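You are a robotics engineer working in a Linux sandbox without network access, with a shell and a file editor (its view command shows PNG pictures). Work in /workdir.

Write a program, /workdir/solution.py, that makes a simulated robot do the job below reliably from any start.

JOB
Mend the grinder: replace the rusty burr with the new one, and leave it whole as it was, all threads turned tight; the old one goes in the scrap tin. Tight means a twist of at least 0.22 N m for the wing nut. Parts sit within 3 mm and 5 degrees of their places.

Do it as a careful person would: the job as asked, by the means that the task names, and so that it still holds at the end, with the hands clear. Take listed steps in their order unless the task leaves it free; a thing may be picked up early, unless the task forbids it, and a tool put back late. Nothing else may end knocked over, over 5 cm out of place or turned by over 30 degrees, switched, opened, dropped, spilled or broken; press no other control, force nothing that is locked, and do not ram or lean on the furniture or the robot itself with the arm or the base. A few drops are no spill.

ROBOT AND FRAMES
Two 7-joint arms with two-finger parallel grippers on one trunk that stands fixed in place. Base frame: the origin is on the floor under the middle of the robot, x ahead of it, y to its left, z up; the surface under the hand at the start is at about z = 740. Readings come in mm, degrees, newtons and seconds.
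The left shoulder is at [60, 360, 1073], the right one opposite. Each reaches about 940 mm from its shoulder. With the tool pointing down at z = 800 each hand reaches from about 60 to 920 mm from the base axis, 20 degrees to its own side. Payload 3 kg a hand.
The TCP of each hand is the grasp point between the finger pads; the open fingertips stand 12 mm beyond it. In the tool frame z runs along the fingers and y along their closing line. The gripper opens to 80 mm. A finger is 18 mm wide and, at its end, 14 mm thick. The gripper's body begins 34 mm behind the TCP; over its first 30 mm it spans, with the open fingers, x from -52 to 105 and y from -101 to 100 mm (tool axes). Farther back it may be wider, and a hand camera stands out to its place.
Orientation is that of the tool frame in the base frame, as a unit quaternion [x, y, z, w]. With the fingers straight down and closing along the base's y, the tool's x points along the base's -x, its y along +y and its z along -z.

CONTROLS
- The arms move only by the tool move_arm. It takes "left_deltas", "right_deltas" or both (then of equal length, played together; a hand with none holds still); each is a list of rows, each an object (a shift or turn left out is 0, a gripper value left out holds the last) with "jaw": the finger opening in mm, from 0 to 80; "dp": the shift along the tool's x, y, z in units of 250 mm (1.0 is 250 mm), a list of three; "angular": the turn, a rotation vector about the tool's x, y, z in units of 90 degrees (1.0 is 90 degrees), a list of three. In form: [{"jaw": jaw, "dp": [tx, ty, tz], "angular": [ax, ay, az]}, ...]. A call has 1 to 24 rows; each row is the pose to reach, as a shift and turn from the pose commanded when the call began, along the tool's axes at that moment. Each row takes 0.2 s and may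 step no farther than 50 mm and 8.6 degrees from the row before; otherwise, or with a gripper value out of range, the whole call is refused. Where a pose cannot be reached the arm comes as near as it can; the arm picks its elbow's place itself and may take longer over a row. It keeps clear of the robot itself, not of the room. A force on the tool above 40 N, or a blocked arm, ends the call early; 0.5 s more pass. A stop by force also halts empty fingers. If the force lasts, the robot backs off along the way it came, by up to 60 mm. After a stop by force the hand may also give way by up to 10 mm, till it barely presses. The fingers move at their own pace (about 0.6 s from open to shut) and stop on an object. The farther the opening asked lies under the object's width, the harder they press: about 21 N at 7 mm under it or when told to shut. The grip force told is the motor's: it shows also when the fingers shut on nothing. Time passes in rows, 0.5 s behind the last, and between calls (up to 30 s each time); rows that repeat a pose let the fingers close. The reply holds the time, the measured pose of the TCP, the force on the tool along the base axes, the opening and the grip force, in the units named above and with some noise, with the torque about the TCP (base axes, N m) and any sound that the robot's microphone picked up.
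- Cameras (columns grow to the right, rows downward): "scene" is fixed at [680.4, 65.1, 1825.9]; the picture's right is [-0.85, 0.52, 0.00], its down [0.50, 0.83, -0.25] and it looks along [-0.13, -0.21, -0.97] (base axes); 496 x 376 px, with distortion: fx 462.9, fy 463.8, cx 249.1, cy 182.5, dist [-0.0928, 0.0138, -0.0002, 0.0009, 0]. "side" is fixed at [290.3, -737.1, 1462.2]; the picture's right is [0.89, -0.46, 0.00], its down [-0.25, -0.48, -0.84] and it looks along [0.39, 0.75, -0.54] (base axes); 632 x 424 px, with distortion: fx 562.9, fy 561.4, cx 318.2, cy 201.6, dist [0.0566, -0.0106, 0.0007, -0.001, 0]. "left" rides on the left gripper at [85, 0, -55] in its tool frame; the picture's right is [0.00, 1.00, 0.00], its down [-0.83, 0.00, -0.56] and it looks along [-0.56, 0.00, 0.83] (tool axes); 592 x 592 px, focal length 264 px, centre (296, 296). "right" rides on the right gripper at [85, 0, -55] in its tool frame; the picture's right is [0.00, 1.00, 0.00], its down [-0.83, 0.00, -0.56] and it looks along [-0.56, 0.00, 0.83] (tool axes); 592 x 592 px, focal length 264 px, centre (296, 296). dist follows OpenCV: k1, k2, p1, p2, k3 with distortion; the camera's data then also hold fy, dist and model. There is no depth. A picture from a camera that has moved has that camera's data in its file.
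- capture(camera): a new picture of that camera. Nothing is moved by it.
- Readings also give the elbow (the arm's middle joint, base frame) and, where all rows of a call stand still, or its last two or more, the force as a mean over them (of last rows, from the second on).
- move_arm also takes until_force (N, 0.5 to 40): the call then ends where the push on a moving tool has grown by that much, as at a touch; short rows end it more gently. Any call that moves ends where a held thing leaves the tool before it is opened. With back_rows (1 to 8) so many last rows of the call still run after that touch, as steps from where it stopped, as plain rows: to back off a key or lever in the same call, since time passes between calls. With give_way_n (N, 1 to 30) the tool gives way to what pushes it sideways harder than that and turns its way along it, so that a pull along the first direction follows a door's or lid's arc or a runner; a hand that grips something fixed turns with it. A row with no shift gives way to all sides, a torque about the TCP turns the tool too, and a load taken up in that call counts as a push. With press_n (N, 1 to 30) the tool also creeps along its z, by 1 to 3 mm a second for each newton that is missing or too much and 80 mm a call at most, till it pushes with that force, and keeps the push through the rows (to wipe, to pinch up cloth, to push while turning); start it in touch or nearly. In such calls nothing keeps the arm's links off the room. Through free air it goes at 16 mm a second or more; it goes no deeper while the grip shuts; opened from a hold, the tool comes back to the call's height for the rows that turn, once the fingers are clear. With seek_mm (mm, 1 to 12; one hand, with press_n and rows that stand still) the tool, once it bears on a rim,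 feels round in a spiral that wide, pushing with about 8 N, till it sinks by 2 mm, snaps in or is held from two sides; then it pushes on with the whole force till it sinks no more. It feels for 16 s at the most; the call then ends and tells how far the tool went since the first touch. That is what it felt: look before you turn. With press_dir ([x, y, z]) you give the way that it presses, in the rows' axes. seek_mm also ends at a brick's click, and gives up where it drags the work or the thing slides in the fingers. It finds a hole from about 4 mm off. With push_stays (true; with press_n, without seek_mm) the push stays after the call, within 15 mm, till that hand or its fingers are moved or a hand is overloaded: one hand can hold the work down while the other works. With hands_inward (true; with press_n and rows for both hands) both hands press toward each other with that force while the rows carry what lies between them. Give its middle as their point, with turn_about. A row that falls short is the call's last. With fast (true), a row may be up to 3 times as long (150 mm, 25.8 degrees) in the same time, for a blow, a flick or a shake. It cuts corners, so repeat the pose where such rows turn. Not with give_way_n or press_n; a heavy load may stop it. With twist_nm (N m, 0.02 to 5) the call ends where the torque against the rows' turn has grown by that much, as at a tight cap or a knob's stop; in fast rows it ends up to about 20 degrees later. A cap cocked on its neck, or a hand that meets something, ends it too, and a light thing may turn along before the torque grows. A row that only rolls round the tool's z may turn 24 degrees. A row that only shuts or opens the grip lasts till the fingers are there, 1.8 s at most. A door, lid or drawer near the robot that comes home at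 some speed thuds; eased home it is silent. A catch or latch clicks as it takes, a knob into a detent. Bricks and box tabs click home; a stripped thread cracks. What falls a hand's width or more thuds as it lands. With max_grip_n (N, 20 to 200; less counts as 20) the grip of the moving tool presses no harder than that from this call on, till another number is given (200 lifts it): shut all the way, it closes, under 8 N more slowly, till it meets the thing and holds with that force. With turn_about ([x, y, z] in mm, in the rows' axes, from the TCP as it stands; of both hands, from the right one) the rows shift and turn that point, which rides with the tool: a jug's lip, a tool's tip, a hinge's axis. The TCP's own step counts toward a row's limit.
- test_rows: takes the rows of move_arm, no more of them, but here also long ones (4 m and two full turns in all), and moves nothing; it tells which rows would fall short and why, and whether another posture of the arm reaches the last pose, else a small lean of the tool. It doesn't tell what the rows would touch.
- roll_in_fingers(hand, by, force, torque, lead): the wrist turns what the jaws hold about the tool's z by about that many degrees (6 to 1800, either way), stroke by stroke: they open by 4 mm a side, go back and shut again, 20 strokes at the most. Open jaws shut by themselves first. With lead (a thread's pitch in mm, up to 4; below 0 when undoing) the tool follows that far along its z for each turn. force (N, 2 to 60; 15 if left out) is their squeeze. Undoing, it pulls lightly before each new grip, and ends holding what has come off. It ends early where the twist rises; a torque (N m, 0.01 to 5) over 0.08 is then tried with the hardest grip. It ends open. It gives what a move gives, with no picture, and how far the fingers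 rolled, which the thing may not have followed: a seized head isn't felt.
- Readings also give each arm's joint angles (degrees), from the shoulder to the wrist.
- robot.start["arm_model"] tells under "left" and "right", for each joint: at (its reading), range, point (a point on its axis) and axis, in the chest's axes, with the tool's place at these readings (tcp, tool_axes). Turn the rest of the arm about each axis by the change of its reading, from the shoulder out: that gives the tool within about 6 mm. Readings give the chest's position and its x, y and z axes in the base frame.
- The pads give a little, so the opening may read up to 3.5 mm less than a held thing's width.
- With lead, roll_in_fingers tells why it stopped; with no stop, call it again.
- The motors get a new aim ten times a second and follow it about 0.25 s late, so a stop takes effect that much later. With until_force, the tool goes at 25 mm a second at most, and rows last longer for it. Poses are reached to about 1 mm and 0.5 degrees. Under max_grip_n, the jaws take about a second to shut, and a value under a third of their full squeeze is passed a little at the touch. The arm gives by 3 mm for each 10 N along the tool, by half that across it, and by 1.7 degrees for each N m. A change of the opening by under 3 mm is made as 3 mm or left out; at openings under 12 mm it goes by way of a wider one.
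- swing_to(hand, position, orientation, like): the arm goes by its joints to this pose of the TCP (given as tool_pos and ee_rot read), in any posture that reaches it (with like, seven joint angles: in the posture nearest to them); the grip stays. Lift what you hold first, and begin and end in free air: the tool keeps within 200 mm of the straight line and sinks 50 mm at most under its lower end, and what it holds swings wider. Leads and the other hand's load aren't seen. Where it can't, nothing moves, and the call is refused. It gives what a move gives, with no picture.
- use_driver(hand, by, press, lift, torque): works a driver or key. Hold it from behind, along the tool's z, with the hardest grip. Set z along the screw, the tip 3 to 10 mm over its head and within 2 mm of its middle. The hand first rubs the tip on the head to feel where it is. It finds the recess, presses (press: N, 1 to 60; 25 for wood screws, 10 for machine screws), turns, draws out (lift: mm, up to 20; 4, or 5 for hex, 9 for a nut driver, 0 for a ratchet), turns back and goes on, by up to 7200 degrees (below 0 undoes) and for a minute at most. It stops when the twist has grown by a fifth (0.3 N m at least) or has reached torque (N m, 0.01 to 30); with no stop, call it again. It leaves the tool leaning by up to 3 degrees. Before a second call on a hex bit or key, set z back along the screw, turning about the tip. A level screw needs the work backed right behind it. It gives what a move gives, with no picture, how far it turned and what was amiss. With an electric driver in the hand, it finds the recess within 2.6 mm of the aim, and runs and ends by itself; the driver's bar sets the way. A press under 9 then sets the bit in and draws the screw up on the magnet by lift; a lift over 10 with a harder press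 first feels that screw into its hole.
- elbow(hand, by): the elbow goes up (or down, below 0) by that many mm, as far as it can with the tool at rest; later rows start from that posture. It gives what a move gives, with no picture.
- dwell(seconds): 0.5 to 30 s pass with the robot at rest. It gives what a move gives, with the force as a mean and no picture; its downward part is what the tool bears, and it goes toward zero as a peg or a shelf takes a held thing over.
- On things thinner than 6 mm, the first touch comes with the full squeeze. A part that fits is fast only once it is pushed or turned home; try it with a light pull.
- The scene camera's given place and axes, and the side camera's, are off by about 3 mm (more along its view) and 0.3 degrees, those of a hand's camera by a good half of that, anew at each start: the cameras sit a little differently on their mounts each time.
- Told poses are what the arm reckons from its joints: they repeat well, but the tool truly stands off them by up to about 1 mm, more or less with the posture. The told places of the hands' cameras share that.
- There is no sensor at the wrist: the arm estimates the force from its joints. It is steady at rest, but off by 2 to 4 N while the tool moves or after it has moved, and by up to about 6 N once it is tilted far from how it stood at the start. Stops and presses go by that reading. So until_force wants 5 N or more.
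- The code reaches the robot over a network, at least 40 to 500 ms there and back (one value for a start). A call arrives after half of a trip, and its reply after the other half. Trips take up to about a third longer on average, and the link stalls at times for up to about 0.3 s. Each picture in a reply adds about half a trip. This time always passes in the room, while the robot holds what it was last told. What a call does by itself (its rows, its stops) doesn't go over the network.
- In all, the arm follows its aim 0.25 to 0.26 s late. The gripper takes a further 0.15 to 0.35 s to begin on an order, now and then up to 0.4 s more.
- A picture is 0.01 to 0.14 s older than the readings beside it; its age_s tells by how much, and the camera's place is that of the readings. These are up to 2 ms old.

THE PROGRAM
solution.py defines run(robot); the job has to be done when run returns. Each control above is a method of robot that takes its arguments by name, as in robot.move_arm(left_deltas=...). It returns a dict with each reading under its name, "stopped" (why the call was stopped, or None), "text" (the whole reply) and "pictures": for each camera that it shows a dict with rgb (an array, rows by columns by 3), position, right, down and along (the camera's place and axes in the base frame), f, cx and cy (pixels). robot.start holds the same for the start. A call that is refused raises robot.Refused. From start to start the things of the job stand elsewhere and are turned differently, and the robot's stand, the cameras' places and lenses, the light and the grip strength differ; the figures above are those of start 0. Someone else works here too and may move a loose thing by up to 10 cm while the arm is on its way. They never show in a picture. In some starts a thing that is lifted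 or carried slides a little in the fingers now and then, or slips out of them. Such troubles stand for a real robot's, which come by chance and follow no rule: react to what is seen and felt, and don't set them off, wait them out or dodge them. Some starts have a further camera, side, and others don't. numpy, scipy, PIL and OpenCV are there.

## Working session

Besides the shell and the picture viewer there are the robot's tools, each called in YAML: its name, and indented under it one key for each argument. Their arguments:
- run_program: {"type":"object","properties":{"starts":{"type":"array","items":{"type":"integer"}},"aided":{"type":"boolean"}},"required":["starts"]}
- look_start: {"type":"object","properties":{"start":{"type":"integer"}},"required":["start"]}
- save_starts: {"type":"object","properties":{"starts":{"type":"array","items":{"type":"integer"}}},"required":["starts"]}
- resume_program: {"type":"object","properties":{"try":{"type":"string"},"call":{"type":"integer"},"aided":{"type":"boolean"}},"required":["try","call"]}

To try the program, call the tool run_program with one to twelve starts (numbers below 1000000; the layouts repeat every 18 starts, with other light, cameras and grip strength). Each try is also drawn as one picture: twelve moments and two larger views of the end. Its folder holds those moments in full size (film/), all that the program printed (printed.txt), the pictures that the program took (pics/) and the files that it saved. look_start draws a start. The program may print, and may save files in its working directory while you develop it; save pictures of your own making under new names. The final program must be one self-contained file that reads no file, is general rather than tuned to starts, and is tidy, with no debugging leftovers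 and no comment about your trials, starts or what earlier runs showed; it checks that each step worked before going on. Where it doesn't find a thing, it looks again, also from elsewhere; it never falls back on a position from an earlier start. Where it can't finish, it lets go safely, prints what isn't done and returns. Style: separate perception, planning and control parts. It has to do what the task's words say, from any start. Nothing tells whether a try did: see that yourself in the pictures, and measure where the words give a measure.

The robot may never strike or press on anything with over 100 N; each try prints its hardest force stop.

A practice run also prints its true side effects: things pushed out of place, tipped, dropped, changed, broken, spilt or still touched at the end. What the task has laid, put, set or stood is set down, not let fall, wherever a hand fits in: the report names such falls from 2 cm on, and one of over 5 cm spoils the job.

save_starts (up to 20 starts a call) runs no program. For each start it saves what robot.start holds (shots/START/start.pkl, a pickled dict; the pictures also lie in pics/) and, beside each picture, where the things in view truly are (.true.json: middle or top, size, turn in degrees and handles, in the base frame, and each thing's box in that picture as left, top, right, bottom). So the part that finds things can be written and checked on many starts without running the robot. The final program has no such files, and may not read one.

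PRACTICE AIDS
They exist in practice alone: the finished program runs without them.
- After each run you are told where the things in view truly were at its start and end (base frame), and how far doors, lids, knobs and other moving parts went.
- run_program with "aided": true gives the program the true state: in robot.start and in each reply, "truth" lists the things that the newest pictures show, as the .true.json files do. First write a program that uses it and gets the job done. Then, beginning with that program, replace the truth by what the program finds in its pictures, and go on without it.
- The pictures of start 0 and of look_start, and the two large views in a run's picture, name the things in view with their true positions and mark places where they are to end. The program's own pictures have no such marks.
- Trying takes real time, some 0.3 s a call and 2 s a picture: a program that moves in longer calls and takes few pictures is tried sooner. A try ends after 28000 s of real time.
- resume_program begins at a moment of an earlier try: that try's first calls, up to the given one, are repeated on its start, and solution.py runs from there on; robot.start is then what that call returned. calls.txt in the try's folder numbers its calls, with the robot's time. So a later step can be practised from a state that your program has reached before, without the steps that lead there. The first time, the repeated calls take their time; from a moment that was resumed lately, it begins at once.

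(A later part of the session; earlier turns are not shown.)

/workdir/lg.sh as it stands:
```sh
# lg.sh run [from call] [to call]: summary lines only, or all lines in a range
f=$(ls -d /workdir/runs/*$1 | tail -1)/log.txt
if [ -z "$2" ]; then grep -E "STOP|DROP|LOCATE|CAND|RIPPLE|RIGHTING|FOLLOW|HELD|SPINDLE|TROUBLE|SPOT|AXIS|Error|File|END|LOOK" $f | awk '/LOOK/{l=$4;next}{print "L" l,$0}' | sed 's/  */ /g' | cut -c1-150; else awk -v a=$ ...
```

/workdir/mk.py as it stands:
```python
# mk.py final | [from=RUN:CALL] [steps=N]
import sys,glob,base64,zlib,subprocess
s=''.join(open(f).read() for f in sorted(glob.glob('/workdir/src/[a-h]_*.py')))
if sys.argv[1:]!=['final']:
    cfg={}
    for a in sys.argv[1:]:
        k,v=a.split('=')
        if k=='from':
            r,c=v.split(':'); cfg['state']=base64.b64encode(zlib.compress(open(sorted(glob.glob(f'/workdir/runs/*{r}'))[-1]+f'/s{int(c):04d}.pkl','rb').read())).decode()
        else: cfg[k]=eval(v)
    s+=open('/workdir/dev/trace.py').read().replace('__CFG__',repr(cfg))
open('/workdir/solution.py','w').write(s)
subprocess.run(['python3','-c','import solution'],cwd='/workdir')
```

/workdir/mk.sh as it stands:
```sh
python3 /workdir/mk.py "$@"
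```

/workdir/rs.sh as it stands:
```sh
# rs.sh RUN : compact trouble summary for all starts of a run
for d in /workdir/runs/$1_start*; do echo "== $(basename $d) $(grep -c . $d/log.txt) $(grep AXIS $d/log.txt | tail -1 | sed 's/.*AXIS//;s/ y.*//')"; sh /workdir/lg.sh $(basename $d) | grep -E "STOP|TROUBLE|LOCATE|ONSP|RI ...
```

```bash
cd /workdir && cat dev/trace.py | head -120; cat dry.py | head -80; (time timeout 550 python3 dry.py 10 11 13) 2>&1 | tail -30
```

```text
# ---------------- development tracing (not part of the final program) ----------------
_CFG = __CFG__
import pickle as _pk, sys as _sys, time as _time, traceback as _tb
np.set_printoptions(suppress=True, precision=1, linewidth=250)
_L = dict(n=0, calls=0, t=0, truth={}, f=None, job=None)
def _log(*a):
    if _L['f'] is None: _L['f'] = open('log.txt', 'w')
    print('c%d %.0fs' % (_L['calls'], _L['t']), *a, file=_L['f'], flush=True)
def _stack():
    f, out = _sys._getframe(2), []
    while f:
        if isinstance(f.f_locals.get('self'), Job) and f.f_code.co_name not in ('run', 'persist') and f.f_code.co_name[0] not in '_<': out.append(f.f_code.co_name)
        f = f.f_back
    return '.'.join(out[::-1][-3:])
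class _Robot:
    def __init__(s, r): s.r, s.start, s.Refused = r, r.start, r.Refused
    def __getattr__(s, name):
        def call(**k):
            rep = getattr(s.r, name)(**k); _L['calls'] += 1; _L['t'] = rep.get('time', _L['t']); _L['rep'] = rep
            if name == 'move_arm' and rep['stopped'] and 'as was asked' not in rep['stopped']: _log('  STOP', _stack(), rep.get('right_tool_pos'), rep['stopped'][:150], [l for l in rep['text'].split('\n') if 'sound' in l or 'thud' in l])
            if name == 'capture':
                _L['truth'] = {t['name']: t for t in rep.get('truth') or []}
            return rep
        return call
_NAMES = {'rusty burr': 'rusty burr', 'new burr': 'burr', 'runner': 'grinder runner', 'bell': 'grinder bell', 'crank': 'grinder crank', 'bush': 'brass bush', 'wing nut': 'wing nut'}
def _err(thing, pose):
    t = _L['truth'].get(_NAMES.get(thing.name))
    if not t or pose is None: return ''
    return 'err %s tyaw %.0f ttilt %s' % (carry(pose, thing.shape.middle) - t['centre'], t['yaw'], t['tilt'])
def _p(T): return 'None' if T is None else '%s y%.1f t%.1f' % (T[:3, 3], yaw_of(T), tilt_of(T))
def _wrap(owner, name, after):
    f = getattr(owner, name) if owner else globals()[name]
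    def g(*a, **k):
        r = f(*a, **k); after(r, *a, **k); return r
    setattr(owner, name, g) if owner else globals().__setitem__(name, g)
def _a_play(r, h, poses, jaw=None, **k):
    rep = _L['rep']
    extra = [l for l in rep['text'].split('\n') if not l.startswith(('time', 'left', 'right', 'chest', 'stops so far')) and l != rep['stopped']]
    _log(' ', _stack(), h.side[0], h.tool[:3, 3], 'y%.0f l%.0f' % (h.arm.yaw(h.tool), 180 - tilt_of(h.tool)), 'e', (h.tool - poses[-1])[:3, 3], 'gap', h.gap, 'F', np.array(rep[h.side + '_ft_force']), 'Tz', h.twist,
         'J%s' % ','.join('%.0f' % a for a in h.joints), k or '', (rep['stopped'] or '').replace('the force on the tool changed by as much as was asked','FORCE').replace('(right hand): ','')[11:100], str(extra)[:200] if extra else '')
_wrap(Hand, 'play', _a_play)
def _a_look(v, h):
    _L['n'] += 1; v.n = _L['n']; w = _L['job'].world
    pic = dict(v.picture); pic['png'] = cv2.imencode('.png', pic.pop('rgb'))[1]
    _pk.dump(dict(pic=pic, tag=_stack(), tool=h.tool, gap=h.gap, mount=v.mount, part=h.part and h.part.name, held=h.held, truth=list(_L['truth'].values()), axis=w.axis, table=w.table,
                  poses={t.name: t.pose for t in w.things}), open('v%03d.pkl' % v.n, 'wb'))
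    _log('  LOOK', v.n)
_wrap(Hand, 'look', _a_look)
_wrap(None, 'refine', lambda r, *a, **k: _L.setdefault('sup', []).append(round(float(r[1]), 2)))
_wrap(World, 'follow', lambda r, w, t, v: _log('  FOLLOW', t.name, r, _L['sup'][-1], _p(t.pose), _err(t, t.pose)))
_wrap(World, 'spot', lambda r, w, t, *a, **k: _log('  SPOT', t.name, _L['sup'][-3:], _p(r), _err(t, r)))
_wrap(World, 'locate', lambda r, w, t, v, p: _log('  LOCATE', t.name, '%.2f' % r[1], p[:2].round(), _p(r[0]), _err(t, r[0])))
_wrap(World, 'on_spindle', lambda r, w, t, v: r and _log('  ONSPINDLE', t.name, r, _p(t.pose), _err(t, t.pose)))
_wrap(World, 'candidates', lambda r, w, t, v, p, *a: t.lost_at is not None and _log('  CAND', t.name, len(p), ['%.2f %s t%.0f' % (s, carry(q, t.shape.middle)[:2].round(), tilt_of(q)) for s, q in r[:2]], _tru(t)))
_wrap(View, 'ripple', lambda r, *a: _log('  RIPPLE %.3f' % r))
_wrap(Planner, 'righting', lambda r, pl, t, hs: _log('  RIGHTING', t.name, r and (r[0].side, r[1].width, 'l%.0f' % (180 - tilt_of(r[2])), inverse(r[1].tool)[:3, 3].round())))
def _tru(thing):
    t = _L['truth'].get(_NAMES.get(thing.name)); return t and 'truth %s t%s' % (np.round(t['centre']), t['tilt'])
_wrap(World, 'sight_spindle', lambda r, w, v: _log('  SPINDLE', _L['sup'][-1], (w.spindle.pose - w.axis)[:3, 3].round(2).tolist()))
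_wrap(World, 'measure_grinder', lambda r, w, v: _log('  AXIS', _p(w.axis), _err(w.nut, w.nut.pose)))
def _a_hold(r, j, v):
    h = j.hand; d = h.held @ h.grip.tool
    _log('  HELD', h.part.name, _L['sup'][-2:], d[:3, 3], rotation_vector(d), _err(h.part, h.tool @ h.held))
_wrap(Job, 'check_hold', _a_hold)
_persist = Job.persist
def _my_persist(j, name, step):
    def traced():
        _log('STEP', name); _L['step'] = name
        _pk.dump(dict(poses={t.name: (t.pose, t.lost_at) for t in j.world.things}, axis=j.world.axis, table=j.world.table, bare=np.packbits(j.world.bare), step=name, threaded=j.threaded, side=j.hand.side,
                      hands=[(h.mounts, h.part and h.part.name, h.held, h.grip and tuple(h.grip), h.aim) for h in j.hands]), open('s%04d.pkl' % _L['calls'], 'wb'))
        try: return step()
        except (Retry, Failed) as e:
            _log('TROUBLE', e)
            if 'not to be found' in str(e): raise Failed('dev stop')
            raise
        except Exception: _log(_tb.format_exc()); raise
    return _persist(j, name, traced)
Job.persist = _my_persist
def run(robot):
    _L['job'] = job = Job(_Robot(robot)); t0 = _time.process_time()
    if _CFG.get('state'):
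        import base64, zlib
        S = _pk.loads(zlib.decompress(base64.b64decode(_CFG['state']))); w = job.world; by = {t.name: t for t in w.things}
        for n, (a, b) in S['poses'].items(): by[n].pose, by[n].lost_at = a, b
        w.axis, w.table, w.bare = S['axis'], S['table'], np.unpackbits(S['bare']).reshape(w.CELLS) > 0; job.threaded = S['threaded']; job.hand = getattr(job, S['side'])
        for h, (m, p, held, grip, aim) in zip(job.hands, S['hands']): h.mounts, h.part, h.held, h.grip, h.aim = m, by.get(p), held, grip and Grip(*grip), aim
        steps = job.steps(); i = [n for n, _ in steps].index(S['step']); job.steps = lambda: steps[i:i + _CFG.get('steps', 99)]
    try: job.run()
    except Exception: _log(_tb.format_exc()); print(_tb.format_exc()[-400:])
    _log('END cpu %.0f' % (_time.process_time() - t0))
# kinematic dry run of the planning, no perception
from tl import *
import time,traceback
ST=pickle.load(open('shots/0/start.pkl','rb'))
class R:
    start=ST; Refused=KeyError
LOG=[]
def play(h,poses,jaw=None,**k):
    w=JOB.world
    for p in poses[::3]+poses[-1:]:
        if h.arm.solve(p) is None: LOG.append(f'noIK {p[:3,3].round()} y{h.arm.yaw(p):.0f} l{180-tilt_of(p):.0f}'); break
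    h.aim=h.tool=poses[-1]
    if jaw is not None: h.gap=jaw
    return True
def feel(h,d,force=6):
    if d<-15.9 and d>-16.1: d=-10
    h.aim=h.tool=shift(z=d)@h.aim; return 0
Hand.play=play; Hand.feel=feel; Hand.look=lambda h:None
World.follow=lambda *a:True; World.sight_spindle=lambda *a:None; Job.check_hold=lambda *a:True
def shut(j,g): j.hand.gap=g.width-1
Job.shut=shut; Job.unscrew=lambda j:j.hand.feel(12)
_take=Job.take
def take(j,p,c=None):
    _take(j,p,c); h=j.hand; LOG.append(f"{p.name[:5]}:{h.side[0]}{180-tilt_of(h.tool):.0f}")
Job.take=take
_lay=Job.lay
def lay(j,t,s=None):
    p=j.hand.part; _lay(j,t,s); LOG.append(f"->{s.name[:4] if s else '%.0f,%.0f'%tuple(p.pose[:2,3])}"+(f' t{tilt_of(t@j.hand.held):.0f}>{tilt_of(p.pose):.0f}' if tilt_of(t@j.hand.held)>2 else ''))
Job.lay=lay
def fit(j,p):
    seat=j.world.seat_of(p); t=j.fetch(p,seat); j.line_up(p,t); h=j.hand; h.move(shift(z=j.rise(seat))@t); h.move(t); j.release()
Job.fit=fit
def mk(s):
    global JOB
    JOB=j=Job(R); w=world(s); j.world=j.plan.world=w
    for t in w.things:
        if t is not w.leaflet:
            p=((carry(t.pose,t.shape.skin)[:,:2]-w.CORNER)/w.CELL).astype(int); m=np.zeros(w.CELLS,np.uint8); m[p[:,0],p[:,1]]=1; w.bare|=cv2.dilate(m,np.ones((11,11)))>0
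    for h in j.hands: h.mounts=[1]; j.hand=h; h.aim=h.tool=h.home
    j.hand=j.right; return j
if __name__=='__main__':
  for s in map(int,sys.argv[1:]):
    j=mk(s); LOG.clear(); t=time.time()
    try:
        for name,step in j.steps()[2:-2]: step()
    except (Failed,Retry) as e: LOG.append(f'FAIL {name}: {e}')
    print(s,' '.join(LOG),'%.0fs'%(time.time()-t),flush=True)
10 wing :r0 ->570,-20 bush:r0 ->570,-360 crank:r0 ->707,-423 bell:r45 ->530,140 runne:r0 ->590,-540 rusty:r56 ->bell rusty:l0 ->scra new b:r5 ->bell new b:r56 runne:r0 bell:r45 crank:r0 bush:r0 61s
11 wing :r0 ->630,-240 bush:r0 ->730,-340 crank:r0 ->538,-12 bell:r45 ->530,160 runne:r15 ->570,-400 rusty:r56 ->bell rusty:r0 ->scra new b:r0 ->bell new b:r56 runne:r15 bell:r45 crank:r0 noIK [ 832. -143.  947.] y-90 l0 bush:r0 noIK [ 831. -143.  963.] y90 l0 33s
13 wing :r0 ->670,-240 bush:r0 ->570,-140 crank:r0 ->526,-8 bell:r45 ->490,-180 runne:r0 ->750,-400 rusty:r56 ->bell rusty:r0 ->scra new b:r0 ->bell new b:r56 runne:r0 noIK [ 784.  -46. 1024.] y90 l0 bell:r45 crank:r0 noIK [796. -40. 947.] y-90 l0 bush:r0 noIK [792. -42. 978.] y90 l0 36s

real	2m11.268s
user	2m10.365s
sys	0m0.139s
```

```bash
cd /workdir && sh mk.sh
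```

```text
(no output)
```

run_program:
  starts: [10,11,13,14]
  aided: true

```text
start 10: the program ran to its end; ended at 1309 s after 509 calls; force stops 0; side effects: none; picture: runs/022_start10/film.png
truly, at the start (base frame, mm): burr middle [806.0, -142.0, 746.0], turned -36.0 degrees; grinder runner middle [720.0, -190.0, 861.0], turned -90.0 degrees; grinder bell middle [720.0, -190.0, 841.0], turned -90.0 degrees; grinder crank middle [720.0, -223.0, 916.0], turned -90.0 degrees; brass bush middle [720.0, -190.0, 909.0], turned -90.0 degrees; wing nut middle [720.0, -190.0, 924.0], turned -90.0 degrees; scrap tin top [755.0, 93.0, 744.0], turned -80.0 degrees
truly, at the end (base frame, mm): burr middle [721.0, -190.0, 811.0], turned -165.0 degrees; grinder runner middle [720.0, -190.0, 861.0], turned -90.0 degrees; grinder bell middle [720.0, -191.0, 841.0], turned -101.0 degrees; grinder crank middle [720.0, -223.0, 916.0], turned -91.0 degrees; brass bush middle [721.0, -190.0, 909.0], turned -91.0 degrees; wing nut middle [720.0, -190.0, 924.0], turned 18.0 degrees; rusty burr middle [755.0, 94.0, 750.0], turned -5.0 degrees; scrap tin top [755.0, 93.0, 744.0], turned -80.0 degrees; folded teal t-shirt middle [572.0, 705.0, 771.0], turned -89.0 degrees; folded teal t-shirt middle [575.0, 709.0, 750.0], turned -91.0 degrees
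put the rusty burr in the tin: the rusty burr has shifted in the fingers
Done: the new burr is fitted, the nut is tight and the rusty burr is in the tin.

start 11: the program ran to its end; ended at 1318 s after 531 calls; force stops 0; side effects: none; picture: runs/022_start11/film.png
truly, at the start (base frame, mm): burr middle [611.0, -138.0, 746.0], turned -69.0 degrees; grinder runner middle [820.0, -140.0, 861.0], turned -90.0 degrees; grinder bell middle [820.0, -140.0, 841.0], turned -90.0 degrees; grinder crank middle [820.0, -173.0, 916.0], turned -90.0 degrees; brass bush middle [820.0, -140.0, 909.0], turned -90.0 degrees; wing nut middle [820.0, -140.0, 924.0], turned -90.0 degrees; scrap tin top [756.0, -2.0, 744.0], turned -169.0 degrees
truly, at the end (base frame, mm): burr middle [821.0, -140.0, 811.0], turned -83.0 degrees; grinder runner middle [821.0, -140.0, 861.0], turned -90.0 degrees; grinder bell middle [820.0, -140.0, 841.0], turned -96.0 degrees; grinder crank middle [821.0, -173.0, 916.0], turned -90.0 degrees; brass bush middle [821.0, -140.0, 909.0], turned -87.0 degrees; wing nut middle [820.0, -140.0, 924.0], turned 17.0 degrees; rusty burr middle [754.0, 0.0, 750.0], turned -64.0 degrees; scrap tin top [756.0, -2.0, 744.0], turned -169.0 degrees; folded teal t-shirt middle [672.0, 755.0, 771.0], turned -89.0 degrees; folded teal t-shirt middle [675.0, 759.0, 750.0], turned -91.0 degrees
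take off the bell: the bell slipped out of the fingers
screw the wing nut tight: the wing nut slipped out of the fingers
Done: the new burr is fitted, the nut is tight and the rusty burr is in the tin.

start 13: the program ran to its end; ended at 1478 s after 542 calls; force stops 0; side effects: none; picture: runs/022_start13/film.png
truly, at the start (base frame, mm): burr middle [769.0, -170.0, 746.0], turned 23.0 degrees; grinder runner middle [770.0, -40.0, 861.0], turned -90.0 degrees; grinder bell middle [770.0, -40.0, 841.0], turned -90.0 degrees; grinder crank middle [770.0, -73.0, 916.0], turned -90.0 degrees; brass bush middle [770.0, -40.0, 909.0], turned -90.0 degrees; wing nut middle [770.0, -40.0, 924.0], turned -90.0 degrees; scrap tin top [632.0, 192.0, 744.0], turned -120.0 degrees
truly, at the end (base frame, mm): burr middle [770.0, -41.0, 811.0], turned 9.0 degrees; grinder runner middle [770.0, -40.0, 861.0], turned -90.0 degrees; grinder bell middle [770.0, -40.0, 841.0], turned -88.0 degrees; grinder crank middle [770.0, -73.0, 916.0], turned -91.0 degrees; brass bush middle [771.0, -40.0, 909.0], turned -91.0 degrees; wing nut middle [770.0, -40.0, 924.0], turned -29.0 degrees; rusty burr middle [629.0, 190.0, 750.0], turned 0.0 degrees; scrap tin top [631.0, 192.0, 744.0], turned -120.0 degrees
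Done: the new burr is fitted, the nut is tight and the rusty burr is in the tin.

start 14: the program ran to its end; ended at 1215 s after 506 calls; force stops 0; side effects: none; picture: runs/022_start14/film.png
truly, at the start (base frame, mm): burr middle [585.0, 32.0, 746.0], turned -63.0 degrees; grinder runner middle [670.0, -140.0, 861.0], turned -90.0 degrees; grinder bell middle [670.0, -140.0, 841.0], turned -90.0 degrees; grinder crank middle [670.0, -173.0, 916.0], turned -90.0 degrees; brass bush middle [670.0, -140.0, 909.0], turned -90.0 degrees; wing nut middle [670.0, -140.0, 924.0], turned -90.0 degrees; scrap tin top [721.0, 58.0, 744.0], turned -82.0 degrees; scrap tin middle [721.0, 58.0, 752.0], turned -82.0 degrees
truly, at the end (base frame, mm): burr middle [670.0, -141.0, 811.0], turned -108.0 degrees; grinder runner middle [671.0, -139.0, 861.0], turned -91.0 degrees; grinder bell middle [670.0, -140.0, 841.0], turned -100.0 degrees; grinder crank middle [670.0, -172.0, 916.0], turned -91.0 degrees; brass bush middle [671.0, -140.0, 909.0], turned -92.0 degrees; wing nut middle [670.0, -140.0, 924.0], turned 18.0 degrees; rusty burr middle [720.0, 59.0, 750.0], turned -83.0 degrees; scrap tin top [721.0, 58.0, 744.0], turned -82.0 degrees; folded teal t-shirt middle [522.0, 755.0, 771.0], turned -89.0 degrees
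take off the bell: the hand was held up on its way
Done: the new burr is fitted, the nut is tight and the rusty burr is in the tin.
```

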